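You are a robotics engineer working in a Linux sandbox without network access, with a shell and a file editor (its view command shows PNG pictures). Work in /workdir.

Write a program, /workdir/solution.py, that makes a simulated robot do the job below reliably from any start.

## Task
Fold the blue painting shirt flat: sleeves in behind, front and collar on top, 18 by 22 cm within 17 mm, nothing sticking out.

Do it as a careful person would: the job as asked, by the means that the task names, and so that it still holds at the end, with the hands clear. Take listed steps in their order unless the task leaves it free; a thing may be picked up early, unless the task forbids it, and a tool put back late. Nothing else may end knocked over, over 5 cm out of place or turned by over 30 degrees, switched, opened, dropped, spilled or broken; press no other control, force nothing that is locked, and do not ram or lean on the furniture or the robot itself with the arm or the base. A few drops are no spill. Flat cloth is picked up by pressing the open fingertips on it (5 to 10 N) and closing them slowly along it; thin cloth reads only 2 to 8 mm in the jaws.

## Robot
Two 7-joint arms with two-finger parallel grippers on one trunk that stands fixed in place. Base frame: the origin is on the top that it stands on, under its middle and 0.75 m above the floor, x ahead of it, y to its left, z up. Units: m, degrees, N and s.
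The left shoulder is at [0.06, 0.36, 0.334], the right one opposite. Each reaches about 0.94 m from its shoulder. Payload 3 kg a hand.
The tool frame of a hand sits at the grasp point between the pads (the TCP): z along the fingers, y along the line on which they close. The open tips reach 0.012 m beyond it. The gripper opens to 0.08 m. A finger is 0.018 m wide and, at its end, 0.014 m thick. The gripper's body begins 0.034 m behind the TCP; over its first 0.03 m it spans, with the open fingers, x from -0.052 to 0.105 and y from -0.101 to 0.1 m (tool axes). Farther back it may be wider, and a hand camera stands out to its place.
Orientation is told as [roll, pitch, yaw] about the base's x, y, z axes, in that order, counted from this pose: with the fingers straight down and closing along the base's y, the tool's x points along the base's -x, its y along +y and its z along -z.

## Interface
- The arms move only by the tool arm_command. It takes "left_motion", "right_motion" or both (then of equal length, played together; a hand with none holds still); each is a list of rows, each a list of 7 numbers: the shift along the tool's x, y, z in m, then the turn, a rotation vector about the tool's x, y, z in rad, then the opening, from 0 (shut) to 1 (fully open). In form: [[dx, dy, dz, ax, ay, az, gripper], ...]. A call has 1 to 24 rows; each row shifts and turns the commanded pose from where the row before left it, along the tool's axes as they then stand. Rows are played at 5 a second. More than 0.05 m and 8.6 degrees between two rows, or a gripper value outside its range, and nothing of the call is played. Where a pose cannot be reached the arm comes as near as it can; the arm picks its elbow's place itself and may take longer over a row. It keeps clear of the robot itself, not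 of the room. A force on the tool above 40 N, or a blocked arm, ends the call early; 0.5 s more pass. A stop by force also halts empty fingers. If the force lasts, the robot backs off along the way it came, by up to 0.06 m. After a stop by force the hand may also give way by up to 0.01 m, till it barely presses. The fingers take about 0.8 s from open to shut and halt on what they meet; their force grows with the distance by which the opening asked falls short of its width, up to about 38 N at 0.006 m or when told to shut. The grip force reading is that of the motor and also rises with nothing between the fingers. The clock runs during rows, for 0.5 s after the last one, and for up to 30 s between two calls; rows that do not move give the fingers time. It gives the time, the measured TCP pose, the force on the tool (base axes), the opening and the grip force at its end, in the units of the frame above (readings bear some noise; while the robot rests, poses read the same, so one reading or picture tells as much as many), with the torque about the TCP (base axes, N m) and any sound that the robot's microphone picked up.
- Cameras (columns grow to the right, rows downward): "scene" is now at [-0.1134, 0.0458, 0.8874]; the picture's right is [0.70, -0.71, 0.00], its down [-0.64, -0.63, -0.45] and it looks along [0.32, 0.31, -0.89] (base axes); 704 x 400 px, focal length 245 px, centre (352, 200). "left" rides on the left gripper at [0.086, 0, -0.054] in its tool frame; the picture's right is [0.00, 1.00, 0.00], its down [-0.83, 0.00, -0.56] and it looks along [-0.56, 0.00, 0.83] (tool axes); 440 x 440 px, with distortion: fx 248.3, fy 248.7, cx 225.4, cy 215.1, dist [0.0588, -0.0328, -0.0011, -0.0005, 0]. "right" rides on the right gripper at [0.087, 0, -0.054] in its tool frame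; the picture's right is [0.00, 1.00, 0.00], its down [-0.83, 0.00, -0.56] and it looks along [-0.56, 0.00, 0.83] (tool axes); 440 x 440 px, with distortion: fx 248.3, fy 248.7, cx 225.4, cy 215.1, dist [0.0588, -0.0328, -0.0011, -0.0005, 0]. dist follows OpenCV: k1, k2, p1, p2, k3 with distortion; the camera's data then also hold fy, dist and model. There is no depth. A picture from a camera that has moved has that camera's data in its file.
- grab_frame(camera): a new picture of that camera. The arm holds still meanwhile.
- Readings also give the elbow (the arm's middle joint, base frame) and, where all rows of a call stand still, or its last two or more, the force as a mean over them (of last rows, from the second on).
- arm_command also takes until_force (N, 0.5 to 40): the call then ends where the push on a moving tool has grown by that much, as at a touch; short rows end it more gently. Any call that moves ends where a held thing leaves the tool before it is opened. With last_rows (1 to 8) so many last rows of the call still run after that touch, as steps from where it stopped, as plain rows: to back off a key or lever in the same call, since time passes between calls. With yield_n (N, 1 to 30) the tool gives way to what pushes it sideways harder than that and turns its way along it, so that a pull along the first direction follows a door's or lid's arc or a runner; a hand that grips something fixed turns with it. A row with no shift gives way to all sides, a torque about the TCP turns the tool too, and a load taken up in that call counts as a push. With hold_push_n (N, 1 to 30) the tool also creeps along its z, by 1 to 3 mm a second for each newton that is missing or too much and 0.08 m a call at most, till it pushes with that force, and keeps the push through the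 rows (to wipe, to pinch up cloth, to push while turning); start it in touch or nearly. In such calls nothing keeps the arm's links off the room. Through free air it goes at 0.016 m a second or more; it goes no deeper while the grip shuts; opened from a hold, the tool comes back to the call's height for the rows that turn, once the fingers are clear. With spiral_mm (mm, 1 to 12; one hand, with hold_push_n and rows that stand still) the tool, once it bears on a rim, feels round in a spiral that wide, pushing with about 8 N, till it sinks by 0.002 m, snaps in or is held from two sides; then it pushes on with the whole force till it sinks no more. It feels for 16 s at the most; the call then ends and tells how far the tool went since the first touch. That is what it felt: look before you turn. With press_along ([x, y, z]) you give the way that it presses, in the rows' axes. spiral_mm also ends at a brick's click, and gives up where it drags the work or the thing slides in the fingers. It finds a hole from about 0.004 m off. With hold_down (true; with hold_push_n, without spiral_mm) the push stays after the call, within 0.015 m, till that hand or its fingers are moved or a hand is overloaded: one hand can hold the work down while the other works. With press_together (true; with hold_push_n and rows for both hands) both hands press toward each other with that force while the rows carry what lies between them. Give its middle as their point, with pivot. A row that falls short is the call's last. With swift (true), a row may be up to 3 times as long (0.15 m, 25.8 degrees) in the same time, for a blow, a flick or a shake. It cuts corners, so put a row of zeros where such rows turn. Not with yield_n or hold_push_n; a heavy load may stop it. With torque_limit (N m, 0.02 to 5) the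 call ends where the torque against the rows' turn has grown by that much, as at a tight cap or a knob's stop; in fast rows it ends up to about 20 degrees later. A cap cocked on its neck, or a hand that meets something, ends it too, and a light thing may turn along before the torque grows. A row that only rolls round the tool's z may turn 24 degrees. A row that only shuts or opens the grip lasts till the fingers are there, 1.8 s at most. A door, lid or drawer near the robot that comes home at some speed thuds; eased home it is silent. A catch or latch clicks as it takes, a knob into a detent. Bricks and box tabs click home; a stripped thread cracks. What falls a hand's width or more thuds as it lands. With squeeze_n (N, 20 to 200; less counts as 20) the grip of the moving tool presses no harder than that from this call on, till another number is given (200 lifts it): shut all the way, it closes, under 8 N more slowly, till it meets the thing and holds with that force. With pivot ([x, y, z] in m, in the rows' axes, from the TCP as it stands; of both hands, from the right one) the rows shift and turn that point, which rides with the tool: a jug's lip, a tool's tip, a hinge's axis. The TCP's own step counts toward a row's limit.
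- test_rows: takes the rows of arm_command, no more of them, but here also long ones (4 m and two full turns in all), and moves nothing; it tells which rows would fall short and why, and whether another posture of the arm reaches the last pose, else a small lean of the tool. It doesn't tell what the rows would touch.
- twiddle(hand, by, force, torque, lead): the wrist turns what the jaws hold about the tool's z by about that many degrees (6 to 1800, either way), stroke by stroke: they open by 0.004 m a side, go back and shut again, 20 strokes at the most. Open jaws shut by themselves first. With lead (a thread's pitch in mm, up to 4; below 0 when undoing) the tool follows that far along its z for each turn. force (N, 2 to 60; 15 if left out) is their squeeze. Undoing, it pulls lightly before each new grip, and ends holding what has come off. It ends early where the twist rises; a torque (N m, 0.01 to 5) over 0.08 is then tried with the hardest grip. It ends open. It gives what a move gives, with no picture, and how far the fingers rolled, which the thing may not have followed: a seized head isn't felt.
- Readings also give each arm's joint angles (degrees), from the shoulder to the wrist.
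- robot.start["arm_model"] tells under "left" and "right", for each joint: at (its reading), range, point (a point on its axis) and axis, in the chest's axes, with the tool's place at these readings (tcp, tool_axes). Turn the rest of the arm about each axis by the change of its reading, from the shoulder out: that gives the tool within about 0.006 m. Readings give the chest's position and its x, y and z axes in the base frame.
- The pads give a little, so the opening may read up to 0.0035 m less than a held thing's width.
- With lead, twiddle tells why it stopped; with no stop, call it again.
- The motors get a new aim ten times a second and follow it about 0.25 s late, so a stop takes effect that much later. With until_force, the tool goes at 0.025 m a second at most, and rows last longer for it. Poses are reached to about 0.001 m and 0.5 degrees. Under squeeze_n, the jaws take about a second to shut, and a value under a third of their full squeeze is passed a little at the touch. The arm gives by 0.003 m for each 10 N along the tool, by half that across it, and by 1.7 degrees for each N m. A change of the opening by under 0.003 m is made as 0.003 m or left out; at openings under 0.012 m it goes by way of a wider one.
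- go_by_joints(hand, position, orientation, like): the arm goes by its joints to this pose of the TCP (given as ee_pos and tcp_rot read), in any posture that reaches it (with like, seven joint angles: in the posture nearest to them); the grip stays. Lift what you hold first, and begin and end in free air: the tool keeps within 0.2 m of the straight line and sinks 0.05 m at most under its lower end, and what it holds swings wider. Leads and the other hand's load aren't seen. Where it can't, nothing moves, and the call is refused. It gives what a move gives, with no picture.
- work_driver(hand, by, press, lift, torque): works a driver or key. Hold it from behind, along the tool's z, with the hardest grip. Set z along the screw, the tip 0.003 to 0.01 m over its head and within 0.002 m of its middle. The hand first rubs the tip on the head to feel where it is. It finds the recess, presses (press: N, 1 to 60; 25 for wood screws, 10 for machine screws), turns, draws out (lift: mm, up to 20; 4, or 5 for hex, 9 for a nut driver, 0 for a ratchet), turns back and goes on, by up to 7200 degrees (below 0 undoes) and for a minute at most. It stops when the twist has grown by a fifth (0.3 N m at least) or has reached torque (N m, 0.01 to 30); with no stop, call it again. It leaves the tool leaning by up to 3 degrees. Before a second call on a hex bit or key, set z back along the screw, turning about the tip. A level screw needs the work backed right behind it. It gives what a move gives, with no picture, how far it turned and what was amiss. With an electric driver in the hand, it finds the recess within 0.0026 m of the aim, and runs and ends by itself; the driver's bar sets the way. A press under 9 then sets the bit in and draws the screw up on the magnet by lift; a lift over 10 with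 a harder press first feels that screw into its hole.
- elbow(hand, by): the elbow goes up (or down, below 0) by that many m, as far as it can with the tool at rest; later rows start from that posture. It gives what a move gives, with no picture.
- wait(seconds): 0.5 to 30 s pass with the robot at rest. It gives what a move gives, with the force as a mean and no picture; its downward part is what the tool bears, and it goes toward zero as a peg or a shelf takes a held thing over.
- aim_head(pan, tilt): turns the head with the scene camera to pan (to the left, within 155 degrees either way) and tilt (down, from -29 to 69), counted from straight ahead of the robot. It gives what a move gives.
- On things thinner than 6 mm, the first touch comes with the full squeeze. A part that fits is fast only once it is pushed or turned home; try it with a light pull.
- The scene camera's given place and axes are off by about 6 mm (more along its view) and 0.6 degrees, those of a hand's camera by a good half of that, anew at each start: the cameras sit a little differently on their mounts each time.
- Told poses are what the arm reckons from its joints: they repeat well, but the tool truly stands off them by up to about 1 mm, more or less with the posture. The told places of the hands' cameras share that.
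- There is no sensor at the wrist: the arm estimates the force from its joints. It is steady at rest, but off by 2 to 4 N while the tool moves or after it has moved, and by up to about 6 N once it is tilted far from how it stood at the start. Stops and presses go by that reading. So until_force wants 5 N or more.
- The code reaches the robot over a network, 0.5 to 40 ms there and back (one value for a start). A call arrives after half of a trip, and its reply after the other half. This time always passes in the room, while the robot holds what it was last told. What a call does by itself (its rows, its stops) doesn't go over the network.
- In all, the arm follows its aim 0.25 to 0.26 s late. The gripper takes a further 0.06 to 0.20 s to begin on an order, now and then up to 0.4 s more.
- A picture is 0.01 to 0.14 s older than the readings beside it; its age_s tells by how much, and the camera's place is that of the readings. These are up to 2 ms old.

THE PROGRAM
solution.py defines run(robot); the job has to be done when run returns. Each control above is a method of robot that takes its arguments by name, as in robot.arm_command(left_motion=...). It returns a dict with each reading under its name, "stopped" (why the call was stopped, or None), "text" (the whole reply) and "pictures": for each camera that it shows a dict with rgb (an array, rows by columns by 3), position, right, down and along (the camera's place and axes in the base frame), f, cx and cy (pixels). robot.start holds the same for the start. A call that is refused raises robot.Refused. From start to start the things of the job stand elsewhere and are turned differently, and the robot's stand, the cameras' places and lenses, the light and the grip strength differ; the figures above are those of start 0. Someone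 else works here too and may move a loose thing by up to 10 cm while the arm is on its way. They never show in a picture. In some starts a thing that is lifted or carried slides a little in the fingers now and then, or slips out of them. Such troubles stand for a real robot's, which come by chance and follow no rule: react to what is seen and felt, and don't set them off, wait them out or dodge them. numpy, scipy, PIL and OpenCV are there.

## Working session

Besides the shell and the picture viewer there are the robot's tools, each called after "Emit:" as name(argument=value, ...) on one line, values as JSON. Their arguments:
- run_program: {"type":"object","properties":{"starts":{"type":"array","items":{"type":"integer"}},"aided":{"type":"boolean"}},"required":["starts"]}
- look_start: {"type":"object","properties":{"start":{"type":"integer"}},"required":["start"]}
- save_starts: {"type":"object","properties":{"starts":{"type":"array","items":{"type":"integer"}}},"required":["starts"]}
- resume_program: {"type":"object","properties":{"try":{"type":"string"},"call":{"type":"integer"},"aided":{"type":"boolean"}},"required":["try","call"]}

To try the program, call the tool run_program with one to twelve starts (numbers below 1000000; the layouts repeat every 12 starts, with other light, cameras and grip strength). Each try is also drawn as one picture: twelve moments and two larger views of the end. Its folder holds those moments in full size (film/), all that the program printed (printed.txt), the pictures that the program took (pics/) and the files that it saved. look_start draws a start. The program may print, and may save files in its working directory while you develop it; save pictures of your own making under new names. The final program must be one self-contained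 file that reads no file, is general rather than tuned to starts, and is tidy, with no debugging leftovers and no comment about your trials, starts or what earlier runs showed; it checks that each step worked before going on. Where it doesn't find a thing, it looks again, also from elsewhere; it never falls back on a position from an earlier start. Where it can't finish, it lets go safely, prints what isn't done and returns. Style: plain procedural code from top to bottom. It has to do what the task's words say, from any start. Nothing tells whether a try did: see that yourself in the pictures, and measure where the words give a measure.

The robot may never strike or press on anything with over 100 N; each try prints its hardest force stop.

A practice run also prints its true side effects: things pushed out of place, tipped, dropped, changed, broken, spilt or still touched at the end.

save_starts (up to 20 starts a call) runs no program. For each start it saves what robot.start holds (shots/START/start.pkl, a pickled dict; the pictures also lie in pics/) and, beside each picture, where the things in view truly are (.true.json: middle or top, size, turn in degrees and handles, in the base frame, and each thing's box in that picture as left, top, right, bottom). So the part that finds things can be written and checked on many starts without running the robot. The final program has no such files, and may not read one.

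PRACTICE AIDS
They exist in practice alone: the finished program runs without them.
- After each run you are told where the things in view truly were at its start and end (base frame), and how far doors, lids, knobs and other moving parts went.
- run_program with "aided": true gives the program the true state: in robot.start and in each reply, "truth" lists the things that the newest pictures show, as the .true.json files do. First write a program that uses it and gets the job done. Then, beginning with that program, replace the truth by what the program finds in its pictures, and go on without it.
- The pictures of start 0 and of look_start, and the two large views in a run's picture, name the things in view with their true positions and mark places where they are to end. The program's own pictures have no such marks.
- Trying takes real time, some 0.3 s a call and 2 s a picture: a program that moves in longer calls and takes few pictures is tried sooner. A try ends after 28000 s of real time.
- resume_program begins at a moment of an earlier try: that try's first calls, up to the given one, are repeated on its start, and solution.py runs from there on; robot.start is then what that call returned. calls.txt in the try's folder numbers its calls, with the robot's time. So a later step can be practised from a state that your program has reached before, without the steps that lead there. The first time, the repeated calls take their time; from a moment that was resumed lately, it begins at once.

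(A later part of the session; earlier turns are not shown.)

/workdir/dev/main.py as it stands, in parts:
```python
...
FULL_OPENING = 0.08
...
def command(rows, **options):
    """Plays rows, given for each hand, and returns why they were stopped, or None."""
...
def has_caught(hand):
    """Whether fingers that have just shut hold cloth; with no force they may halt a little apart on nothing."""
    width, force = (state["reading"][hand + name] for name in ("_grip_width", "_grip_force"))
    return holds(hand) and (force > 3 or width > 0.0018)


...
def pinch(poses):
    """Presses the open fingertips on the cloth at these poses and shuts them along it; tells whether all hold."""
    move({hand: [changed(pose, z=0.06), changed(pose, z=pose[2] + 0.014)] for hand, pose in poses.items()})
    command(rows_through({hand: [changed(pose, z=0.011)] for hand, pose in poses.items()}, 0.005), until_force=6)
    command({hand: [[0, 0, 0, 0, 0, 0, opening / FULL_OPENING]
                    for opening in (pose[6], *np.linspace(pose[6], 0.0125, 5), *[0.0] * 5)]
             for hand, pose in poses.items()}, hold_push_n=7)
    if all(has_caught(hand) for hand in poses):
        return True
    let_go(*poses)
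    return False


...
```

```bash
cd /workdir; sed -n 420,879p dev/main.py; cat dev/mk.sh; cat dev/dbg.py; cat dev/short.py
```

```text
    """The table's far corner and the heading of u in the base frame, or None."""
    places = grid((0.2, -0.45), (0.9, 0.4))
    blue, seen = sample(shot, np.dstack([places, np.zeros(places.shape[:2])]))
    wood = (blue < -0.15) & seen
    wood = largest_patch(cv2.morphologyEx(wood.astype(np.uint8), cv2.MORPH_OPEN, np.ones((5, 5), np.uint8)))
    columns = np.flatnonzero(wood.any(axis=0))
    if len(columns) < 300:
        return None
    rows = wood.shape[0] - 1 - np.argmax(wood[::-1, columns], axis=0)
    ahead = np.minimum(rows + 6, wood.shape[0] - 1)
    rim = places[rows, columns][seen[ahead, columns] & (blue[ahead, columns] < 0.1)]
    offsets = rim[:, 1] - rim[np.argmax(rim[:, 0]), 1] if len(rim) else np.zeros(0)
    sides = [rim[(offsets * sign > 0.01) & (offsets * sign < 0.27)] for sign in (1, -1)]
    if min(len(side) for side in sides) < 80:
        return None
    (on_edge, along_edge), (on_wall, along_wall) = (fit_line(side) for side in sides)
    if abs(along_edge @ along_wall) > 0.08:
        return None
    reach = np.linalg.solve(np.column_stack([along_edge, -along_wall]), on_wall - on_edge)[0]
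    return on_edge + reach * along_edge, heading_of(along_edge * np.sign(along_edge[1]))


def find_table():
    """Finds the table's corner with the head's camera, then more exactly with a hand's."""
    set_table(np.zeros(2), 180.0)
    move({hand: [park_pose(hand)] for hand in HANDS})
    for pan, tilt in ((0, 58), (-12, 50), (12, 66)):
        state["reading"] = state["robot"].aim_head(pan=pan, tilt=tilt)
        table = table_in(picture("scene"))
        if table:
            break
    require(table, "the table's corner is not to be seen")
    set_table(*table)
    go_to("left", view_pose((0.27, 0.06), 0.45))
    finer = table_in(picture("left"))
    if finer and np.linalg.norm(finer[0] - table[0]) < 0.035:
        set_table(*finer)


def draw_apart():
    """Takes empty hands that stand side by side up and away from each other."""
    poses = {hand: pose_now(hand) for hand in HANDS}
    apart = 0.055 * normalised(poses["left"][:2] - poses["right"][:2])
    move({hand: [changed(pose, z=max(pose[2], 0.08)), in_free_air(hand, changed(pose, place=pose[:2] + sign * apart))]
          for sign, (hand, pose) in zip((1, -1), poses.items())}, leeway=0.06)


def survey():
    """Looks at the whole shirt from above, with both hands empty."""
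    if span_now() < 0.22:
        draw_apart()
    approach("right", park_pose("right"))
    for place, height in (((0.34, 0.07), 0.48), ((0.34, -0.02), 0.58), ((0.42, 0.12), 0.58)):
        go_to("left", view_pose(place, height))
        shirt = cloth_on_table(picture("left"))
        if shirt and shirt["whole"]:
            break
    shirt = shirt or cloth_on_table(picture("scene"))
    require(shirt, "the shirt is not to be seen")
    return shirt


# ---------------------------------------------------------------- spreading the shirt out

def tip_toward(outline, direction):
    reach = outline @ direction
    return outline[reach > reach.max() - 0.001].mean(axis=0)


def take_tip(hand, shirt, tip, misses):
    """Pinches a tip of the shirt after a close look at it, deeper after each miss; tells whether the hand holds it."""
    inside = shirt["inside"]
    outward = normalised(tip - inside[np.linalg.norm(inside - tip, axis=1) < 0.035].mean(axis=0))
    inset = (TIP_INSET + 0.005 * misses) * outward
    pose = tip_pose(hand, tip - inset, heading_of(outward))
    require(pose is not None, "a tip of the shirt is out of reach")
    go_to(hand, changed(pose, place=pose[:2] - 0.0012 * pose[4] * unit(pose[3]), z=0.10))
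    close = cloth_on_table(picture(hand))
    near = close["outline"][np.linalg.norm(close["outline"] - tip, axis=1) < 0.035] if close else []
    if len(near) and np.linalg.norm(tip_toward(near, outward) - tip) < 0.025:
        return pinch({hand: changed(pose, place=tip_toward(near, outward) - inset)})
    # Either the shirt has been moved, or the tip stands off the table and the look from above holds good.
    return misses > 0 and pinch({hand: pose})


def tips_for_left_hand(shirt, wanted):
    """The corners of the shirt's hull within reach: first those that stand out most, or lie by a wanted place."""
    hull = cv2.convexHull((shirt["outline"] / PIXEL).astype(np.float32))
    tips = [tip for tip in cv2.approxPolyDP(hull, 6, True)[:, 0].astype(float) * PIXEL
            if tip[1] > 0.015 and np.linalg.norm(tip - pose_now("right")[:2]) > 0.15
            and tip_pose("left", tip, 0.0) is not None]
    if wanted is None:
        return sorted(tips, key=lambda tip: -np.linalg.norm(tip - shirt["inside"].mean(axis=0)))
    return sorted(tips, key=lambda tip: np.linalg.norm(tip - wanted))


def take_first_tip(shirt, wanted):
    for attempt in range(6):
        tips = tips_for_left_hand(shirt, wanted)
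        require(tips, "no tip of the shirt is within reach")
        if take_tip("left", shirt, tips[attempt // 3 % len(tips)], attempt % 3):
            return
        shirt = survey()
    raise RuntimeError("the shirt could not be picked up")


def trail_from_left_hand():
    """Lets the shirt hang from the left hand and lays it out in a line, far end first."""
    move({"right": [park_pose("right")]})
    now = pose_now("left")
    over = np.clip(now[:2], (0.2, 0.15), (0.42, 0.19))
    carry({"left": [changed(now, z=0.08), changed(now, place=over, z=0.45)]}, step=0.045)
    swing("left", pose_at((0.15, 0.19), 0.56, -20, lean=-18))
    carry({"left": [pose_at((0.16, 0.19), 0.53, -20, lean=-15), pose_at((0.54, 0.02), 0.11, -20, lean=15)]})


def take_far_end(view, heading):
    """Takes the end that lies farthest toward a heading with the right hand, while the left keeps its hold."""
    for misses in range(3):
        go_to("right", view)
        shirt = cloth_on_table(picture("right"))
        require(shirt, "the shirt's far end is not to be seen")
        on_table = shirt["outline"][shirt["outline"][:, 1] > 0.012]
        require(len(on_table), "the shirt's far end hangs over the table's edge")
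        if take_tip("right", shirt, tip_toward(on_table, unit(heading)), misses):
            return
    raise RuntimeError("the shirt's far end could not be picked up")


def hold_up():
    """Holds the shirt up before the head's camera, taut between the hands, and tells how it hangs."""
    middle, across = to_table([0.35, -0.01]), heading_for(-90.0)
    raised = {hand: changed(pose_now(hand), z=max(pose_now(hand)[2], 0.11)) for hand in HANDS}
    carry(through(raised, pair(middle, 0.52, np.clip(span_now(), 0.24, 0.42), across)), step=0.04)
    command(rows_through(through(pair(middle, 0.52, SHIRT_SPAN, across)), 0.012), until_force=5)
    carry(through(pair(middle, 0.52, span_now() - 0.012, across)), rest=2)
    return cloth_between_hands()


def hangs_by_sleeves(hanging):
    """Whether the shirt hangs deep between the hands, with a long and level lower edge."""
    middle, depth = hanging["inside"][:, 0].mean(), hanging["depth"]
    return (hanging["span"] > 0.41 and 0.31 < depth < 0.42
            and all(area_within(hanging["inside"], (place - 0.002, depth - 0.085), (place + 0.002, depth))
                    for place in (middle - 0.11, middle + 0.11)))


def shows_front(hanging):
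    middle = hanging["span"] / 2
    return area_within(hanging["pale"], (middle - 0.06, 0.04), (middle + 0.06, 0.22)) > 0.0008


def lay_out_lower_edge(hanging):
    """Lays the lowest part of the held shirt flat by the free edge, and the rest behind it."""
    span, depth = hanging["span"], np.clip(hanging["depth"], 0.22, 0.47)
    u, leans = 0.105 + max(span, 0.44) / 2, (20, 20)
    carry(through(pair((u, 0.05), depth + 0.05, span, 0, leans)), rest=2)
    carry(through(pair((u, 0.06), depth, span, 0, leans), pair((u, 0.10), depth - 0.02, span, 0, leans),
                  pair((u - 0.01, 0.20), depth - 0.13, max(span - 0.04, 0.23), 0, leans),
                  pair((u - 0.02, 0.21), 0.07, max(span - 0.1, 0.23), 0, (10, 10))))


def sags_by_right_hand(hanging):
    """Whether the shirt hangs lowest near the right hand, as it does when that hand holds a corner of the hem."""
    return hanging["span"] > 0.41 and tip_toward(hanging["outline"], unit(90))[0] < hanging["span"] / 2


def open_hem(shirt):
    """The middle, width and heading of the edge that faces the table's free edge, or None if it is not like a hem."""
    left, right = (tip_toward(shirt["outline"], unit(heading)) for heading in (-60, -120))
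    width, across = np.linalg.norm(left - right), heading_of(left - right)
    local = (shirt["inside"] - right) @ np.array([unit(across), unit(across + 90)]).T
    filled = area_within(local, (0.02, 0.01), (width - 0.02, 0.04)) > 0.85 * 0.03 * (width - 0.04)
    if abs(width - SHIRT_WIDTH) < 0.05 and abs(across) < 20 and filled:
        return (left + right) / 2, width, across
    return None


def lay_out_hem(shirt):
    """Regrasps the shirt till it hangs by its sleeves with the front to the robot, and lays its hem out.

    Held by a sleeve and the hem's opposite corner, the shirt's lowest tip is the other sleeve.
    Held by both sleeves with its back to the robot, the left hand has to take the right hand's sleeve.
    """
    wanted = None
    while time_is_left():
        take_first_tip(shirt, wanted)
        trail_from_left_hand()
        take_far_end(view_pose((0.22, 0.14), 0.30), 170)
        hanging = hold_up()
        lay_out_lower_edge(hanging)
        if not hangs_by_sleeves(hanging) and sags_by_right_hand(hanging):
            let_go("right")
            take_far_end(view_pose((0.24, 0.08), 0.32), -110)
            hanging = hold_up()
            lay_out_lower_edge(hanging)
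        held = {hand: pose_now(hand)[:2] for hand in HANDS}
        let_go(*HANDS)
        shirt = survey()
        if open_hem(shirt) and shows_front(hanging):
            return shirt
        if open_hem(shirt) or hangs_by_sleeves(hanging):
            wanted = held["left" if shows_front(hanging) else "right"]
        else:
            wanted = tip_toward(shirt["outline"], unit(-90))
    raise RuntimeError("the sleeves were not found")


def take_hem(shirt):
    """Pinches both corners of the hem, deeper after each miss."""
    for inset in (0.008, 0.012, 0.016):
        require(open_hem(shirt), "the hem does not lie open")
        middle, width, across = open_hem(shirt)
        middle = middle + inset * unit(across + 90)
        poses = {hand: changed(pose, opening=EDGE_OPENING)
                 for hand, pose in pair(middle, 0.014, width - 0.028, across, (12, 0)).items()}
        for hand in HANDS:
            approach(hand, poses[hand])
        if pinch(poses):
            return middle, across
        shirt = survey()
    raise RuntimeError("the hem could not be picked up")


def lay_flat(middle, across):
    """Lifts the shirt by its hem and draws it down flat on its front, with the hem toward the wall."""
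    span, start = SHIRT_WIDTH - 0.032, np.array([0.36, 0.21])
    turns = [pair(middle + share * (start - middle), 0.47, span, across + share * (-90 - across), (0, 22 * share))
             for share in (0.33, 0.67, 1.0)]
    carry(through(pair(middle, 0.05, span_now(), across, (12, 0)),
                  pair(middle + (0, 0.06), 0.40, span, across), *turns), step=0.04)
    for hand in HANDS:
        swing(hand, turns[-1][hand])
    way = [(0.36, 0.47, 22), (0.5, 0.46, 22), (0.5, 0.425, 22), (0.48, 0.39, 22), (0.3, 0.21, 32), (0.115, 0.032, 15)]
    carry(through(*(pair((u, start[1]), z, span, -90, (0, lean)) for u, z, lean in way)), step=0.048)
    let_go(*HANDS)


# ---------------------------------------------------------------- folding

def lengthwise(shirt):
    """The shirt in its own frame, or None: s runs from the hem to the collar, t from its far side to its near one."""
    outline = shirt["outline"]
    lowest = np.percentile(outline[:, 0], 5)
    band = outline[(outline[:, 0] > lowest + 0.04) & (outline[:, 0] < lowest + 0.22)]
    if len(band) < 300:
        return None
    (far, along), (near, along_near) = (fit_line(band[sign * (band[:, 1] - band[:, 1].mean()) >= 0])
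                                        for sign in (-1, 1))
    heading, near_heading = (heading_of(line * np.sign(line[0])) for line in (along, along_near))
    if abs(heading) > 8 or abs(near_heading - heading) > 9:
        return None
    axes = np.array([unit(heading), unit(heading + 90)])
    width, local = (near - far) @ axes[1], (outline - far) @ axes.T
    hem = local[(local[:, 0] < 0) & (np.abs(local[:, 1] - width / 2) < 0.4 * width), 0]
    if len(hem) == 0:
        return None
    origin = far + np.median(hem) * axes[0]
    lying = {name: (shirt[name] - origin) @ axes.T for name in ("outline", "inside", "pale")}
    return dict(lying, origin=origin, axes=axes, heading=heading, width=width, length=lying["outline"][:, 0].max())


def place_on(lying, s, t):
    return lying["origin"] + np.array([s, t]) @ lying["axes"]


def edge_at(lying, axis, value, sign):
    """How far the shirt reaches, one way or the other, where its s (axis 0) or t (axis 1) has this value."""
    inside = lying["inside"]
    reach = inside[np.abs(inside[:, axis] - value) < 0.004, 1 - axis]
    require(len(reach), "the shirt does not lie as it should")
    return sign * (sign * reach).max()


def side_spots(lying, sign, middle, limit, deeper):
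    """Where to pinch a side, as s and t: the right hand by the hem, the left one high on the sleeve."""
    upper = lying["inside"][lying["inside"][:, 0] > 0.33]
    t = middle + sign * min((sign * (upper[:, 1] - middle)).max() - 0.012, limit) - sign * deeper
    return {"left": np.array([edge_at(lying, 1, t - sign * 0.012, 1) - 0.022, t]),
            "right": np.array([0.018, edge_at(lying, 0, 0.025, sign) - sign * (EDGE_INSET + deeper)])}


def arc_over(starts, ends):
    """Carries both hands over from their starts to their ends, and lets go there."""
    ways = {}
    for hand in HANDS:
        stretch = ends[hand] - starts[hand]
        ways[hand] = [changed(pose_now(hand), place=starts[hand] + (1 - np.cos(angle)) / 2 * stretch,
                              z=0.02 + 0.009 * angle / np.pi + 0.4 * np.linalg.norm(stretch) * np.sin(angle))
                      for angle in np.linspace(0, np.pi, 9)[1:]]
    carry(ways, step=0.03)
    let_go(*HANDS)


def fold_far_side(lying, deeper):
    """Draws the shirt by its far side to where the rest can be reached, and folds that side over."""
    middle = lying["width"] / 2
    spots = side_spots(lying, -1, middle, min(0.2, place_on(lying, 0.35, middle)[1] - 0.024), deeper)
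    poses = {hand: pose_at(place_on(lying, *spots[hand]), 0.016, lying["heading"], EDGE_OPENING) for hand in HANDS}
    for hand in HANDS:
        approach(hand, poses[hand])
    require(pinch(poses), "the far side could not be picked up")
    crease, origin = middle - STRIP_WIDTH / 2, np.array([0.088, 0.115 - middle])
    held = {hand: spots[hand] + (0, EDGE_OPENING / 2) for hand in HANDS}
    starts = {hand: origin + held[hand] for hand in HANDS}
    carry({hand: [changed(pose_now(hand), z=0.024), pose_at(starts[hand], 0.024, 0)] for hand in HANDS}, step=0.015)
    arc_over(starts, {hand: origin + (held[hand][0], 2 * crease - held[hand][1]) for hand in HANDS})


def fold_near_side(lying, deeper):
    """Folds the near side over; the slack makes up for what each pinch gathers and for how far it rolls back."""
    spots = side_spots(lying, 1, STRIP_WIDTH / 2, 0.205, deeper)
    poses = {hand: pose_at(place_on(lying, *spots[hand]), 0.016, lying["heading"] + turn, EDGE_OPENING)
             for hand, turn in zip(HANDS, (-160, 0))}
    go_to("right", changed(poses["right"], z=0.1))
    approach("left", poses["left"])
    require(pinch(poses), "the near side could not be picked up")
    held = {hand: spots[hand] - (0, EDGE_OPENING / 2) for hand in HANDS}
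    arc_over({hand: place_on(lying, *held[hand]) for hand in HANDS},
             {hand: place_on(lying, held[hand][0], 2 * STRIP_WIDTH + slack - held[hand][1])
              for hand, slack in zip(HANDS, (0.03, -0.01 if deeper else 0.006))})


def brush_collar_down(lying):
    """Strokes each shoulder toward the hem with one fingertip, which turns over an edge that stands up."""
    hem = place_on(lying, 0.0, lying["width"] / 2)[0]
    ways = {}
    for hand, sign in zip(HANDS, (-1, 1)):
        now = pose_now(hand)
        ways[hand] = [pose_at((max(hem + s, 0.135), now[1]), z, now[3], FULL_OPENING, roll=sign * 8)
                      for s, z in ((0.16, 0.09), (0.15, 0.05), (0.11, 0.047), (0.065, 0.047), (0.05, 0.1))]
    move(ways, step=0.02)


def fold_in_half(lying, deeper):
    """Takes the shoulders over to the hem, on a way that keeps the lifted part hanging straight down."""
    sides = {sign: edge_at(lying, 0, 0.39, sign) for sign in (-1, 1)}
    askew = sum(edge_at(lying, 0, 0.05, sign) - sides[sign] for sign in sides) / 2
    poses, ways = {}, {}
    for hand, sign, aside in (("left", -1, (-0.18, -0.08)), ("right", 1, (-0.04, 0.08))):
        t = sides[sign] - sign * 0.014
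        s = edge_at(lying, 1, t, 1) - 0.022 - deeper
        heading = lying["heading"] + sign * 90
        # The roll makes the outer fingertip bear on the collar, though the inner one stands on more layers.
        poses[hand] = pose_at(place_on(lying, s, t), 0.018, heading, 0.028, roll=-sign * 5)
        approach(hand, changed(poses[hand], place=poses[hand][:2] + aside))
        held = s - 0.012
        stretch = 2 * held - lying["length"] - 0.002
        ways[hand] = [pose_at(place_on(lying, held - share * stretch, t + share * askew), z + rise * stretch,
                              heading, lean=-10 * tilt, roll=sign * 20 * tilt)
                      for share, rise, z, tilt in ((0.02, 0.06, 0.02, 0), (0.42, 0.45, 0.02, 1),
                                                   (0.58, 0.45, 0.02, 1), (1.0, 0.0, 0.033, 0))]
        ways[hand][-1][0] = max(ways[hand][-1][0], 0.112)
    require(pinch(poses), "the shoulders could not be picked up")
    carry(ways, step=0.025)
    let_go(*HANDS)
    brush_collar_down(lying)


# ---------------------------------------------------------------- checking

def box_of(shirt):
    """The least rectangle round the shirt: its middle, its width and length, and how far bits stick out each way."""
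    middle, _, angle = cv2.minAreaRect((shirt["outline"] / PIXEL).astype(np.float32))
    local = shirt["inside"] @ np.array([unit(angle), unit(angle + 90)]).T
    local = local[:, np.argsort(np.ptp(local, axis=0))]
    proud = []
    for axis in (0, 1):
        bands = np.floor(local[:, 1 - axis] / 0.005)
        reaches = np.array([[(sign * local[bands == band, axis]).max() for band in np.unique(bands)]
                            for sign in (-1, 1)])
        proud.append((reaches.max(axis=1) - np.percentile(reaches, 70, axis=1)).max())
    return np.array(middle) * PIXEL, np.ptp(local, axis=0), proud


def is_folded():
    """Looks closely at the bundle: it has its size, nothing sticks out and the print lies on top."""
    go_to("left", view_pose((0.23, 0.1), 0.42))
    shirt = cloth_on_table(picture("left"), 0.012)
    if not shirt:
        return False
    middle, size, proud = box_of(shirt)
    return (np.abs(size - FOLDED_SIZE).max() < TOLERANCE - 0.004 and max(proud) < 0.012
            and area_of(shirt["inside"]) > 0.7 * size.prod()
            and area_within(shirt["pale"], middle - (0.1, 0.07), middle + (0.1, 0.07)) > 0.003)


def lies_as(stage, shirt):
    """Whether the shirt lies as it should at a stage, within the reach of the next one."""
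    if stage == FOLDED:
        return area_of(shirt["inside"]) < 0.05 and is_folded()
    lying = lengthwise(shirt)
    widths = {FLAT: (0.3, 0.34), ONE_SIDE_IN: (0.228, 0.272), BOTH_SIDES_IN: (0.16, 0.195)}[stage]
    if not (lying and widths[0] < lying["width"] < widths[1] and abs(lying["length"] - SHIRT_LENGTH) < 0.025
            and 0.055 < lying["origin"][0] < 0.125 and 0.01 < lying["origin"][1] < 0.09):
        return False
    low, high = (0.03, 0.02), (0.35, lying["width"] - 0.02)
    if area_within(lying["pale"], low, high) > 0.0005:
        return False
    if stage == FLAT:
        return area_of(lying["inside"]) > 0.128
    if stage == ONE_SIDE_IN:
        return lying["outline"][:, 1].min() > -0.01
    _, size, proud = box_of(shirt)
    return abs(size[0] - FOLDED_SIZE[0]) < TOLERANCE - 0.003 and proud[0] < 0.012


def stage_reached(aim, shirt):
    """The stage aimed at if the shirt lies so, else the one before it if it still lies so, else a heap."""
    for stage in (aim, aim - 1):
        if stage > HEAP and lies_as(stage, shirt):
            return stage
    return HEAP


# ---------------------------------------------------------------- the job

def advance(stage, shirt, misses):
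    """Takes the shirt a stage further; after a miss it is pinched a little deeper."""
    if stage == HEAP:
        lay_flat(*take_hem(lay_out_hem(shirt)))
    else:
        fold = {FLAT: fold_far_side, ONE_SIDE_IN: fold_near_side, BOTH_SIDES_IN: fold_in_half}[stage]
        fold(lengthwise(shirt), 0.003 * misses)


def fold_shirt():
    """Looks at the shirt and takes it a stage further till it is folded; a spoilt fold is begun anew."""
    aim, misses = HEAP, 0
    for _ in range(MOST_STEPS):
        try:
            put_down()
            shirt = survey()
            stage = stage_reached(aim, shirt)
            if stage == FOLDED:
                return True
            misses = misses + 1 if stage == aim - 1 else 0
            if misses > 3:
                stage, misses = HEAP, 0
            if stage == HEAP and not time_is_left():
                break
            aim = stage + 1
            advance(stage, shirt, misses)
        except (RuntimeError, state["robot"].Refused) as trouble:
            print("Trying again:", trouble)
    return False


def run(robot):
    state.update(robot=robot, reading=robot.start, opening={hand: FULL_OPENING for hand in HANDS})
    try:
        find_table()
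        if fold_shirt():
            print("The shirt is folded.")
            return
        print("Not done: the shirt is not folded as asked.")
        put_down()
    except (RuntimeError, robot.Refused) as trouble:
        print("Not done: the shirt is not folded as asked;", trouble)
        command({hand: [[0, 0, 0, 0, 0, 0, 0.4]] * 4 for hand in HANDS})
#!/bin/sh
cd /workdir; cat dev/main.py dev/dbg.py > solution.py; for f in "$@"; do cat dev/$f.py >> solution.py; done; python -c "import solution"; date


import time, traceback
T0 = time.time()
_print = print
_log = open('log.txt', 'w')
EVENTS = []
def print(*a):
    _print(*a, file=_log, flush=True)
    if str(a[0]).startswith(('Not done', 'Trying', 'The shirt', 'FAIL', 'FINAL')): _print(*[str(x)[:110] for x in a])
def arm(h):
    x = state['reading']
    return '| %s %s F%s w%.1f g%.0f J%s e%.2f' % (h[0], ' '.join('%.3f' % v for v in pose_now(h)[:3]) + ' %.0f' % pose_now(h)[3], np.round(x[h + '_wrist_force']).astype(int), 1000 * x[h + '_grip_width'], x[h + '_grip_force'], np.round(x[h + '_joint angles'][:6]).astype(int), to_table(x[h + '_elbow'])[0])
_command = command
def command(rows, **options):
    r = _command(rows, **options)
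    x = state['reading']
    far = [l[40:200] for l in x['text'].split('\n') if 'out of reach' in l]
    print('%5.1f/%3.0f n=%d %s' % (x['clock'], time.time() - T0, len(next(iter(rows.values()))), ','.join(options)), *[arm(h) for h in rows], '' if 'as was asked' in (r or '') else (r or '')[:200], *(['SHORT'] + far if far else []))
    return r
def picture(camera):
    r = state['robot'].grab_frame(camera=camera)
    for t in r.get('truth', []):
        if 'shirt' in t['name'] and 'axes' in state:
            c = np.array(t['corners'])[:, :2]
            print('      truth', camera, [np.round(to_table(p), 3).tolist() for p in t['own_corners'] + [t['neck']]], np.round([np.linalg.norm(c[0] - c[1]), np.linalg.norm(c[1] - c[2])], 3), t['lies_open'], t['top_z'])
            state['truth'] = t
    return r['pictures'][camera]
_set_table = set_table
def set_table(corner, heading):
    print('TABLE', list(map(float, corner)), heading)
    _set_table(corner, heading)
_swing = swing
def swing(hand, pose):
    try:
        _swing(hand, pose)
    except Exception as e:
        print('SWING FAILED', hand, np.round(pose, 3).tolist(), repr(e), *[arm(h) for h in HANDS])
        raise
    print('%5.1f/%3.0f swing' % (state['reading']['clock'], time.time() - T0), arm(hand), state['reading']['stopped'] or '')
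_stage_reached = stage_reached
def stage_reached(aim, shirt):
    l = lengthwise(shirt)
    r = _stage_reached(aim, shirt)
    print('STAGE', aim, '->', r, 'area %.4f' % area_of(shirt['inside']), l and {k: np.round(v, 3).tolist() for k, v in l.items() if k in ('origin', 'heading', 'width', 'length')})
    EVENTS.append(r)
    return r
_box_of = box_of
def box_of(shirt):
    r = _box_of(shirt)
    print('BOX', np.round(r[1], 4), np.round(r[2], 4), 'pale %.4f' % area_of(shirt['pale']))
    state['box'] = r
    return r
_hold_up = hold_up
def hold_up():
    h = _hold_up()
    print('HANG span %.3f depth %.3f area %.3f mid %.3f' % (h['span'], h['depth'], area_of(h['inside']), h['inside'][:, 0].mean() - h['span'] / 2), hangs_by_sleeves(h), shows_front(h))
    EVENTS.append(('S' if hangs_by_sleeves(h) else 'd' if h['span'] > 0.41 else 'o') + ('f' if shows_front(h) else ''))
    return h
_pinch = pinch
def pinch(poses):
    r = _pinch(poses)
    if not r: EVENTS.append('miss'); print('MISS')
    return r
_advance = advance
def advance(stage, shirt, misses):
    try:
        _advance(stage, shirt, misses)
    except Exception as e:
        print('ERROR', repr(e), [f.name for f in traceback.extract_tb(e.__traceback__)][1:])
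        raise
_run = run
def run(robot):
    try:
        _run(robot)
    except Exception as e:
        print(traceback.format_exc())
        print('FAIL', repr(e))
    print('FINAL', ' '.join(map(str, EVENTS)), np.round(state.get('box', [0, 0])[1], 3), state.get('truth', {}).get('top_z'))
TIME_LIMIT = 200
MOST_STEPS = 10
```

```bash
cd /workdir; grep -h hold_push runs/03[3-6]_start*/log.txt | awk '{ $1=""; print }' | grep -o 'e[0-9.-]* [a-zA-Z].*$' | cut -c1-200 | sort | uniq -c | sort -rn | head -20; grep -h hold_push runs/03[3-6]_start*/log.txt | wc -l; grep -h "ERROR" runs/03[3-6]_start*/log.txt | cut -c1-220 | sort | uniq -c | sort -rn
```

```text
      1 e0.37 stopped in row 6 (right hand): the held thing left the tool; the commanded pose is now the measured one
223
      2 ERROR RuntimeError('the sleeves were not found') ['advance', 'lay_out_hem']
      2 ERROR RuntimeError('the shoulders could not be picked up') ['advance', 'fold_in_half', 'require']
      1 ERROR RuntimeError('the shirt slipped out of the fingers') ['advance', 'lay_out_hem', 'trail_from_left_hand', 'carry', 'require']
      1 ERROR RuntimeError('the shirt slipped out of the fingers') ['advance', 'fold_near_side', 'arc_over', 'carry', 'require']
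      1 ERROR RuntimeError('the near side could not be picked up') ['advance', 'fold_near_side', 'require']
      1 ERROR RuntimeError('the hem does not lie open') ['advance', 'take_hem', 'require']
      1 ERROR RuntimeError('a move was stopped: stopped in row 4 (left hand): the held thing left the tool; the commanded pose is now the measured one') ['advance', 'fold_in_half', 'carry', 'move', 'require']
      1 ERROR RuntimeError('a move was stopped: stopped in row 4 (left hand): the force on the tool passed its limit at 41 N (the readings are from after the stop); the commanded pose is now the measured one') ['advance', 'fold_
      1 ERROR RuntimeError('a move was stopped: stopped in row 3 (right hand): the force on the tool passed its limit at 40 N (the readings are from after the stop); the commanded pose is now the measured one') ['advance', 'lay_
      1 ERROR RuntimeError('a move was stopped: stopped in row 3 (left hand): the held thing left the tool; the commanded pose is now the measured one') ['advance', 'fold_near_side', 'arc_over', 'carry', 'move', 'require']
      1 ERROR RuntimeError('a move was stopped: stopped in row 3 (left hand): the force on the tool passed its limit at 40 N (the readings are from after the stop); the commanded pose is now the measured one') ['advance', 'fold_
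      1 ERROR RuntimeError("the shirt's far end could not be picked up") ['advance', 'lay_out_hem', 'take_far_end']
      1 ERROR Refused('it found no way there; nothing moved') ['advance', 'lay_out_hem', 'take_far_end', 'take_tip', 'go_to', 'approach', 'swing', 'swing', 'call', '_answer']
```

```bash
cd /workdir; python - <<'E'
s=open('dev/main.py').read()
old=s[s.index("    command({hand: [[0, 0, 0, 0, 0, 0, opening / FULL_OPENING]\n"):s.index("    if all(has_caught(hand)")]
new='''    shutting = {hand: [[0, 0, 0, 0, 0, 0, opening / FULL_OPENING]
                       for opening in (pose[6], *np.linspace(pose[6], 0.0125, 5), *[0.0] * 5)]
                for hand, pose in poses.items()}
    if command(shutting, hold_push_n=7):
        command({hand: rows[-5:] for hand, rows in shutting.items()}, hold_push_n=7)
'''
s=s.replace(old,new)
open('dev/main.py','w').write(s)
E
dev/mk.sh; grep -n "passed its limit" -B6 -A3 runs/03[3-6]_start*/log.txt | cut -c1-330
```

```text
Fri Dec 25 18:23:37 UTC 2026
runs/033_start38/log.txt-95-209.5/860 n=23  | l 0.125 0.066 0.032 -90 F[1 1 2] w2.0 g43 J[  4  61  43  88 -49  52] e0.54 | r 0.121 0.195 0.030 90 F[-2  2  4] w3.3 g43 J[ 19  27   4 135  -6  18] e0.21 
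runs/033_start38/log.txt-96-      truth left [[0.085, 0.099, 0.01], [0.083, 0.141, 0.016], [0.213, 0.203, 0.009], [0.208, 0.073, 0.008], [0.143, 0.141, 0.024]] [0.174 0.201] 0.25 0.038
runs/033_start38/log.txt-97-      truth right [[0.085, 0.099, 0.01], [0.083, 0.141, 0.016], [0.213, 0.203, 0.009], [0.208, 0.073, 0.008], [0.143, 0.141, 0.023]] [0.174 0.201] 0.25 0.038
runs/033_start38/log.txt-98-210.7/876 n=1  | l 0.125 0.065 0.032 -90 F[0 0 2] w20.0 g0 J[  4  61  43  88 -49  52] e0.54 | r 0.121 0.195 0.030 90 F[-1  0  1] w20.2 g0 J[ 19  27   4 135  -6  18] e0.21 
runs/033_start38/log.txt-99-      truth left [[0.085, 0.099, 0.01], [0.083, 0.141, 0.016], [0.213, 0.203, 0.009], [0.208, 0.073, 0.008], [0.146, 0.143, 0.025]] [0.172 0.203] 0.25 0.037
runs/033_start38/log.txt-100-      truth right [[0.085, 0.099, 0.01], [0.083, 0.141, 0.016], [0.213, 0.203, 0.009], [0.208, 0.073, 0.008], [0.146, 0.143, 0.025]] [0.172 0.203] 0.25 0.037
runs/033_start38/log.txt:101:212.2/890 n=3  | l 0.098 0.066 0.047 -90 F[0 1 1] w20.0 g0 J[  6  63  43  81 -47  56] e0.53 | r 0.099 0.195 0.047 90 F[0 1 0] w20.5 g0 J[ 17  25   4 134  -5  21] e0.21 stopped in row 3 (left hand): the force on the tool passed its limit at 40 N (the readings are from after the stop); the commanded po
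runs/033_start38/log.txt:102:ERROR RuntimeError('a move was stopped: stopped in row 3 (left hand): the force on the tool passed its limit at 40 N (the readings are from after the stop); the commanded pose is now the measured one') ['advance', 'fold_in_half', 'brush_collar_down', 'move', 'require']
runs/033_start38/log.txt:103:Trying again: a move was stopped: stopped in row 3 (left hand): the force on the tool passed its limit at 40 N (the readings are from after the stop); the commanded pose is now the measured one
runs/033_start38/log.txt-104-213.3/897 n=4  | r 0.140 0.196 0.103 90 F[0 0 1] w20.5 g0 J[ 19  15   7 139  -4  27] e0.24  SHORT ar as the arm can: row 3 (row 3: the arm would meet the other arm; short by 0.045 m and 0.0 degrees)
runs/033_start38/log.txt-105-Trying again: a hand fell short of its aim
runs/033_start38/log.txt-106-214.3/902 n=3  | r 0.140 0.196 0.103 90 F[0 0 1] w20.5 g0 J[ 19  15   7 139  -4  27] e0.24  SHORT ar as the arm can: row 2 (row 2: the arm would meet the other arm; short by 0.046 m and 0.0 degrees)
--
runs/033_start43/log.txt-111-243.0/998 n=22  | l 0.131 0.069 0.032 -91 F[-2  0  1] w1.7 g36 J[ 30  51  19  90 -22  42] e0.53 | r 0.127 0.203 0.030 89 F[0 1 1] w3.0 g4 J[  8  19   6 152 -15   9] e0.21 
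runs/033_start43/log.txt-112-      truth left [[0.09, 0.105, 0.014], [0.081, 0.159, 0.018], [0.22, 0.205, 0.008], [0.203, 0.076, 0.008], [0.162, 0.16, 0.032]] [0.168 0.199] 0.25 0.057
runs/033_start43/log.txt-113-      truth right [[0.09, 0.105, 0.014], [0.081, 0.159, 0.018], [0.22, 0.205, 0.008], [0.203, 0.076, 0.008], [0.162, 0.16, 0.032]] [0.168 0.199] 0.25 0.057
runs/033_start43/log.txt-114-244.1/1008 n=1  | l 0.131 0.069 0.032 -91 F[-2  0  0] w19.8 g0 J[ 30  51  19  91 -22  42] e0.53 | r 0.127 0.203 0.030 89 F[0 0 0] w20.0 g0 J[  8  19   6 153 -15   9] e0.21 
runs/033_start43/log.txt-115-      truth left [[0.09, 0.105, 0.014], [0.081, 0.161, 0.018], [0.221, 0.205, 0.008], [0.204, 0.076, 0.008], [0.168, 0.159, 0.033]] [0.168 0.199] 0.26 0.057
runs/033_start43/log.txt-116-      truth right [[0.09, 0.105, 0.014], [0.081, 0.161, 0.018], [0.221, 0.205, 0.008], [0.204, 0.076, 0.008], [0.168, 0.159, 0.033]] [0.168 0.199] 0.26 0.057
runs/033_start43/log.txt:117:245.7/1017 n=4  | l 0.107 0.069 0.042 -91 F[-2  0  0] w19.8 g0 J[ 30  53  19  86 -22  43] e0.52 | r 0.108 0.205 0.042 90 F[-3  3 -2] w20.0 g0 J[  4  18   8 152 -14  12] e0.21 stopped in row 4 (left hand): the force on the tool passed its limit at 41 N (the readings are from after the stop); the comma
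runs/033_start43/log.txt:118:ERROR RuntimeError('a move was stopped: stopped in row 4 (left hand): the force on the tool passed its limit at 41 N (the readings are from after the stop); the commanded pose is now the measured one') ['advance', 'fold_in_half', 'brush_collar_down', 'move', 'require']
runs/033_start43/log.txt:119:Trying again: a move was stopped: stopped in row 4 (left hand): the force on the tool passed its limit at 41 N (the readings are from after the stop); the commanded pose is now the measured one
runs/033_start43/log.txt-120-246.8/1022 n=4  | r 0.150 0.204 0.107 90 F[1 0 0] w20.0 g0 J[  2   3  18 157  -2  20] e0.27  SHORT ar as the arm can: row 3 (row 3: the arm would meet the other arm; short by 0.037 m and 0.0 degrees)
runs/033_start43/log.txt-121-Trying again: a hand fell short of its aim
runs/033_start43/log.txt-122-247.8/1026 n=3  | r 0.151 0.205 0.107 90 F[ 1  0 -1] w20.0 g0 J[  2   2  18 157  -2  21] e0.27  SHORT ar as the arm can: row 2 (row 2: the arm would meet the other arm; short by 0.041 m and 0.0 degrees)
--
runs/035_start46/log.txt-64-111.2/590 n=11 hold_push_n | r 0.156 0.095 0.015 227 F[ 0 -1  7] w2.9 g4 J[ 29  37   2 118  -2  24] e0.23 
runs/035_start46/log.txt-65-114.9/612 n=16  | l 0.481 0.067 0.520 -45 F[-1  0  0] w1.9 g32 J[ 38 -38  -4 126  -3  92] e0.94 | r 0.210 0.340 0.516 135 F[-1  0  0] w1.9 g32 J[ 21 -40   5 128   3  92] e0.37 
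runs/035_start46/log.txt-66-118.1/630 n=6 until_force | l 0.528 0.019 0.520 -46 F[ 1 -2  1] w1.9 g32 J[ 36 -44  -9 130  -6  94] e0.97 | r 0.162 0.388 0.521 135 F[0 3 0] w1.9 g32 J[ 19 -44  -1 130  -1  94] e0.37 
runs/035_start46/log.txt-67-119.3/640 n=3  | l 0.523 0.023 0.520 -45 F[0 1 0] w1.9 g32 J[ 36 -43  -9 129  -6  94] e0.97 | r 0.166 0.383 0.520 135 F[-1  1  0] w1.9 g32 J[ 20 -44  -1 130   0  94] e0.37 
runs/035_start46/log.txt-68-      truth scene [[0.441, 0.115, 0.187], [0.234, 0.314, 0.188], [0.166, 0.383, 0.503], [0.519, 0.018, 0.501], [0.32, 0.179, 0.425]] [0.533 0.   ] 0.18 0.514
runs/035_start46/log.txt-69-HANG span 0.507 depth 0.364 area 0.117 mid 0.003 True True
runs/035_start46/log.txt:70:120.3/651 n=13  | l 0.530 0.025 0.514 -42 F[0 2 1] w1.9 g32 J[ 35 -44  -7 131  -6  94] e0.97 | r 0.162 0.361 0.513 138 F[ 1  1 -1] w1.9 g32 J[ 21 -40   0 129  -1  92] e0.36 stopped in row 3 (right hand): the force on the tool passed its limit at 40 N (the readings are from after the stop); the command
runs/035_start46/log.txt:71:ERROR RuntimeError('a move was stopped: stopped in row 3 (right hand): the force on the tool passed its limit at 40 N (the readings are from after the stop); the commanded pose is now the measured one') ['advance', 'lay_out_hem', 'lay_out_lower_edge', 'carry', 'move', 'require']
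runs/035_start46/log.txt:72:Trying again: a move was stopped: stopped in row 3 (right hand): the force on the tool passed its limit at 40 N (the readings are from after the stop); the commanded pose is now the measured one
runs/035_start46/log.txt-73-122.0/663 n=4  | r 0.162 0.362 0.583 138 F[0 0 0] w29.8 g0 J[ 21 -36   0 116  -2 101] e0.35 
runs/035_start46/log.txt-74-123.2/669 n=3  | r 0.220 0.361 0.583 138 F[-1 -1  2] w29.8 g0 J[ 22 -40   4 118   2 102] e0.36 
runs/035_start46/log.txt-75-124.9/677 swing | r 0.220 0.459 0.450 90 F[-1 -1  1] w29.8 g0 J[ 18 -64   2 150   2  94] e0.42 
```

Emit:
run_program(starts=[65,66,67,68,69,70,71,72,73,74,75,76], aided=true)

```text
start 65: the program ran to its end; ended at 243 s after 99 calls; force stops 0; side effects: none; picture: runs/037_start65/film.png
truly, at the start (base frame, m): blue painting shirt middle [0.22, 0.077, 0.022], its own corners (two of the hem, then the upper outer ends) [[0.237, 0.13, 0.003], [0.221, 0.07, 0.002], [0.152, 0.095, 0.001], [0.334, 0.032, 0.002]], the middle of its top edge [0.215, 0.02, 0.002], 22% lying open
truly, at the end (base frame, m): blue painting shirt middle [0.467, -0.089, 0.014], its own corners (two of the hem, then the upper outer ends) [[0.564, -0.156, 0.016], [0.535, -0.181, 0.012], [0.414, -0.133, 0.009], [0.488, -0.03, 0.02]], the middle of its top edge [0.53, -0.154, 0.006], 25% lying open
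The shirt is folded.
FINAL 0 Sf 1 2 3 4 [0.174 0.212] 0.039

start 66: the program ran to its end; ended at 238 s after 99 calls; force stops 0; side effects: none; picture: runs/037_start66/film.png
truly, at the start (base frame, m): blue painting shirt middle [0.241, 0.11, 0.022], its own corners (two of the hem, then the upper outer ends) [[0.254, 0.164, 0.003], [0.243, 0.103, 0.002], [0.172, 0.122, 0.001], [0.359, 0.074, 0.002]], the middle of its top edge [0.241, 0.052, 0.002], 22% lying open
truly, at the end (base frame, m): blue painting shirt middle [0.498, -0.053, 0.013], its own corners (two of the hem, then the upper outer ends) [[0.597, -0.124, 0.024], [0.556, -0.163, 0.021], [0.455, -0.078, 0.009], [0.537, -0.001, 0.008]], the middle of its top edge [0.561, -0.109, 0.01], 29% lying open
The shirt is folded.
FINAL 0 Sf 1 2 3 4 [0.182 0.224] 0.044

start 67: the program ran to its end; ended at 240 s after 95 calls; force stops 0; side effects: none; picture: runs/037_start67/film.png
truly, at the start (base frame, m): blue painting shirt middle [0.217, 0.022, 0.022], its own corners (two of the hem, then the upper outer ends) [[0.254, 0.064, 0.003], [0.216, 0.015, 0.002], [0.162, 0.066, 0.001], [0.303, -0.066, 0.002]], the middle of its top edge [0.189, -0.028, 0.002], 22% lying open
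truly, at the end (base frame, m): blue painting shirt middle [0.431, -0.13, 0.014], its own corners (two of the hem, then the upper outer ends) [[0.526, -0.19, 0.014], [0.49, -0.227, 0.015], [0.388, -0.179, 0.017], [0.47, -0.078, 0.009]], the middle of its top edge [0.498, -0.191, 0.007], 25% lying open
The shirt is folded.
FINAL 0 Sf 1 2 3 4 [0.183 0.216] 0.037

start 68: the program ran to its end; ended at 227 s after 95 calls; force stops 0; side effects: none; picture: runs/037_start68/film.png
truly, at the start (base frame, m): blue painting shirt middle [0.251, 0.102, 0.022], its own corners (two of the hem, then the upper outer ends) [[0.247, 0.157, 0.003], [0.255, 0.096, 0.002], [0.181, 0.093, 0.001], [0.374, 0.102, 0.002]], the middle of its top edge [0.267, 0.046, 0.002], 22% lying open
truly, at the end (base frame, m): blue painting shirt middle [0.506, -0.058, 0.015], its own corners (two of the hem, then the upper outer ends) [[0.621, -0.103, 0.017], [0.582, -0.139, 0.018], [0.455, -0.079, 0.019], [0.518, -0.008, 0.009]], the middle of its top edge [0.558, -0.109, 0.016], 26% lying open
The shirt is folded.
FINAL 0 Sf 1 2 3 4 [0.181 0.226] 0.047

start 69: the program ran to its end; ended at 243 s after 95 calls; force stops 0; side effects: none; picture: runs/037_start69/film.png
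truly, at the start (base frame, m): blue painting shirt middle [0.31, 0.127, 0.022], its own corners (two of the hem, then the upper outer ends) [[0.321, 0.181, 0.003], [0.312, 0.12, 0.002], [0.24, 0.138, 0.001], [0.428, 0.094, 0.002]], the middle of its top edge [0.311, 0.069, 0.002], 22% lying open
truly, at the end (base frame, m): blue painting shirt middle [0.502, -0.058, 0.014], its own corners (two of the hem, then the upper outer ends) [[0.599, -0.119, 0.016], [0.564, -0.142, 0.011], [0.475, -0.097, 0.009], [0.529, -0.018, 0.012]], the middle of its top edge [0.577, -0.11, 0.012], 26% lying open
The shirt is folded.
FINAL 0 Sf 1 2 3 4 [0.183 0.211] 0.042

start 70: the program ran to its end; ended at 223 s after 95 calls; force stops 0; side effects: none; picture: runs/037_start70/film.png
truly, at the start (base frame, m): blue painting shirt middle [0.246, 0.092, 0.022], its own corners (two of the hem, then the upper outer ends) [[0.274, 0.14, 0.003], [0.246, 0.085, 0.002], [0.184, 0.125, 0.001], [0.347, 0.022, 0.002]], the middle of its top edge [0.228, 0.037, 0.002], 22% lying open
truly, at the end (base frame, m): blue painting shirt middle [0.505, -0.055, 0.013], its own corners (two of the hem, then the upper outer ends) [[0.612, -0.114, 0.011], [0.571, -0.139, 0.013], [0.451, -0.108, 0.011], [0.543, 0.001, 0.009]], the middle of its top edge [0.567, -0.124, 0.017], 26% lying open
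The shirt is folded.
FINAL 0 Sf 1 2 3 4 [0.177 0.214] 0.037

start 71: the program ran to its end; ended at 245 s after 95 calls; force stops 0; side effects: none; picture: runs/037_start71/film.png
truly, at the start (base frame, m): blue painting shirt middle [0.302, 0.081, 0.022], its own corners (two of the hem, then the upper outer ends) [[0.314, 0.135, 0.003], [0.304, 0.074, 0.002], [0.233, 0.092, 0.001], [0.42, 0.047, 0.002]], the middle of its top edge [0.302, 0.023, 0.002], 22% lying open
truly, at the end (base frame, m): blue painting shirt middle [0.499, -0.056, 0.013], its own corners (two of the hem, then the upper outer ends) [[0.602, -0.116, 0.01], [0.569, -0.153, 0.014], [0.476, -0.062, 0.016], [0.521, -0.027, 0.008]], the middle of its top edge [0.559, -0.121, 0.006], 27% lying open
The shirt is folded.
FINAL 0 Sf 1 2 3 4 [0.188 0.218] 0.041

start 72: the program ran to its end; ended at 232 s after 95 calls; force stops 0; side effects: none; picture: runs/037_start72/film.png
truly, at the start (base frame, m): blue painting shirt middle [0.295, 0.14, 0.022], its own corners (two of the hem, then the upper outer ends) [[0.301, 0.195, 0.003], [0.298, 0.134, 0.002], [0.225, 0.143, 0.001], [0.416, 0.12, 0.002]], the middle of its top edge [0.302, 0.083, 0.002], 22% lying open
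truly, at the end (base frame, m): blue painting shirt middle [0.508, -0.059, 0.015], its own corners (two of the hem, then the upper outer ends) [[0.612, -0.115, 0.019], [0.576, -0.132, 0.009], [0.482, -0.082, 0.011], [0.523, 0.003, 0.012]], the middle of its top edge [0.587, -0.111, 0.021], 26% lying open
The shirt is folded.
FINAL 0 Sf 1 2 3 4 [0.176 0.218] 0.044

start 73: the program ran to its end; ended at 2624 s after 1181 calls; force stops 1, the hardest at 40 N; side effects: none; picture: runs/037_start73/film.png
truly, at the start (base frame, m): blue painting shirt middle [0.315, 0.122, 0.022], its own corners (two of the hem, then the upper outer ends) [[0.333, 0.175, 0.003], [0.317, 0.115, 0.002], [0.248, 0.14, 0.001], [0.429, 0.075, 0.002]], the middle of its top edge [0.31, 0.064, 0.002], 22% lying open
truly, at the end (base frame, m): blue painting shirt middle [0.503, -0.069, 0.014], its own corners (two of the hem, then the upper outer ends) [[0.606, -0.126, 0.018], [0.556, -0.149, 0.013], [0.5, -0.112, 0.009], [0.539, -0.017, 0.009]], the middle of its top edge [0.571, -0.115, 0.006], 26% lying open
Trying again: the shirt slipped out of the fingers
Trying again: a hand fell short of its aim
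Trying again: the shirt slipped out of the fingers
The shirt is folded.
FINAL 0 Sf miss 0 S d S d df S df S d d Sf Sf df 0 o Sf df df S miss miss miss df df miss miss 0 df 0 S S miss miss  [0.19  0.214] 0.047

start 74: the program ran to its end; ended at 239 s after 95 calls; force stops 0; side effects: none; picture: runs/037_start74/film.png
truly, at the start (base frame, m): blue painting shirt middle [0.251, 0.139, 0.022], its own corners (two of the hem, then the upper outer ends) [[0.286, 0.182, 0.003], [0.249, 0.132, 0.002], [0.195, 0.181, 0.001], [0.339, 0.054, 0.002]], the middle of its top edge [0.224, 0.088, 0.002], 22% lying open
truly, at the end (base frame, m): blue painting shirt middle [0.51, -0.06, 0.013], its own corners (two of the hem, then the upper outer ends) [[0.616, -0.112, 0.014], [0.581, -0.143, 0.012], [0.468, -0.1, 0.009], [0.539, -0.026, 0.009]], the middle of its top edge [0.568, -0.13, 0.012], 26% lying open
The shirt is folded.
FINAL 0 Sf 1 2 3 4 [0.174 0.211] 0.039

start 75: the program ran to its end; ended at 231 s after 94 calls; force stops 0; side effects: none; picture: runs/037_start75/film.png
truly, at the start (base frame, m): blue painting shirt middle [0.298, 0.084, 0.022], its own corners (two of the hem, then the upper outer ends) [[0.317, 0.136, 0.003], [0.3, 0.077, 0.002], [0.231, 0.103, 0.001], [0.411, 0.035, 0.002]], the middle of its top edge [0.292, 0.026, 0.002], 22% lying open
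truly, at the end (base frame, m): blue painting shirt middle [0.479, -0.081, 0.014], its own corners (two of the hem, then the upper outer ends) [[0.578, -0.139, 0.012], [0.552, -0.171, 0.021], [0.441, -0.128, 0.014], [0.523, -0.022, 0.009]], the middle of its top edge [0.541, -0.151, 0.022], 26% lying open
The shirt is folded.
FINAL 0 Sf 1 2 3 4 [0.176 0.218] 0.04

start 76: the program ran to its end; ended at 230 s after 95 calls; force stops 0; side effects: none; picture: runs/037_start76/film.png
truly, at the start (base frame, m): blue painting shirt middle [0.165, 0.003, 0.022], its own corners (two of the hem, then the upper outer ends) [[0.175, 0.058, 0.003], [0.167, -0.004, 0.002], [0.095, 0.013, 0.001], [0.284, -0.028, 0.002]], the middle of its top edge [0.166, -0.055, 0.002], 22% lying open
truly, at the end (base frame, m): blue painting shirt middle [0.432, -0.124, 0.015], its own corners (two of the hem, then the upper outer ends) [[0.539, -0.191, 0.016], [0.502, -0.208, 0.016], [0.397, -0.16, 0.015], [0.45, -0.059, 0.012]], the middle of its top edge [0.496, -0.185, 0.006], 25% lying open
The shirt is folded.
FINAL 0 Sf 1 2 3 4 [0.168 0.215] 0.047
```

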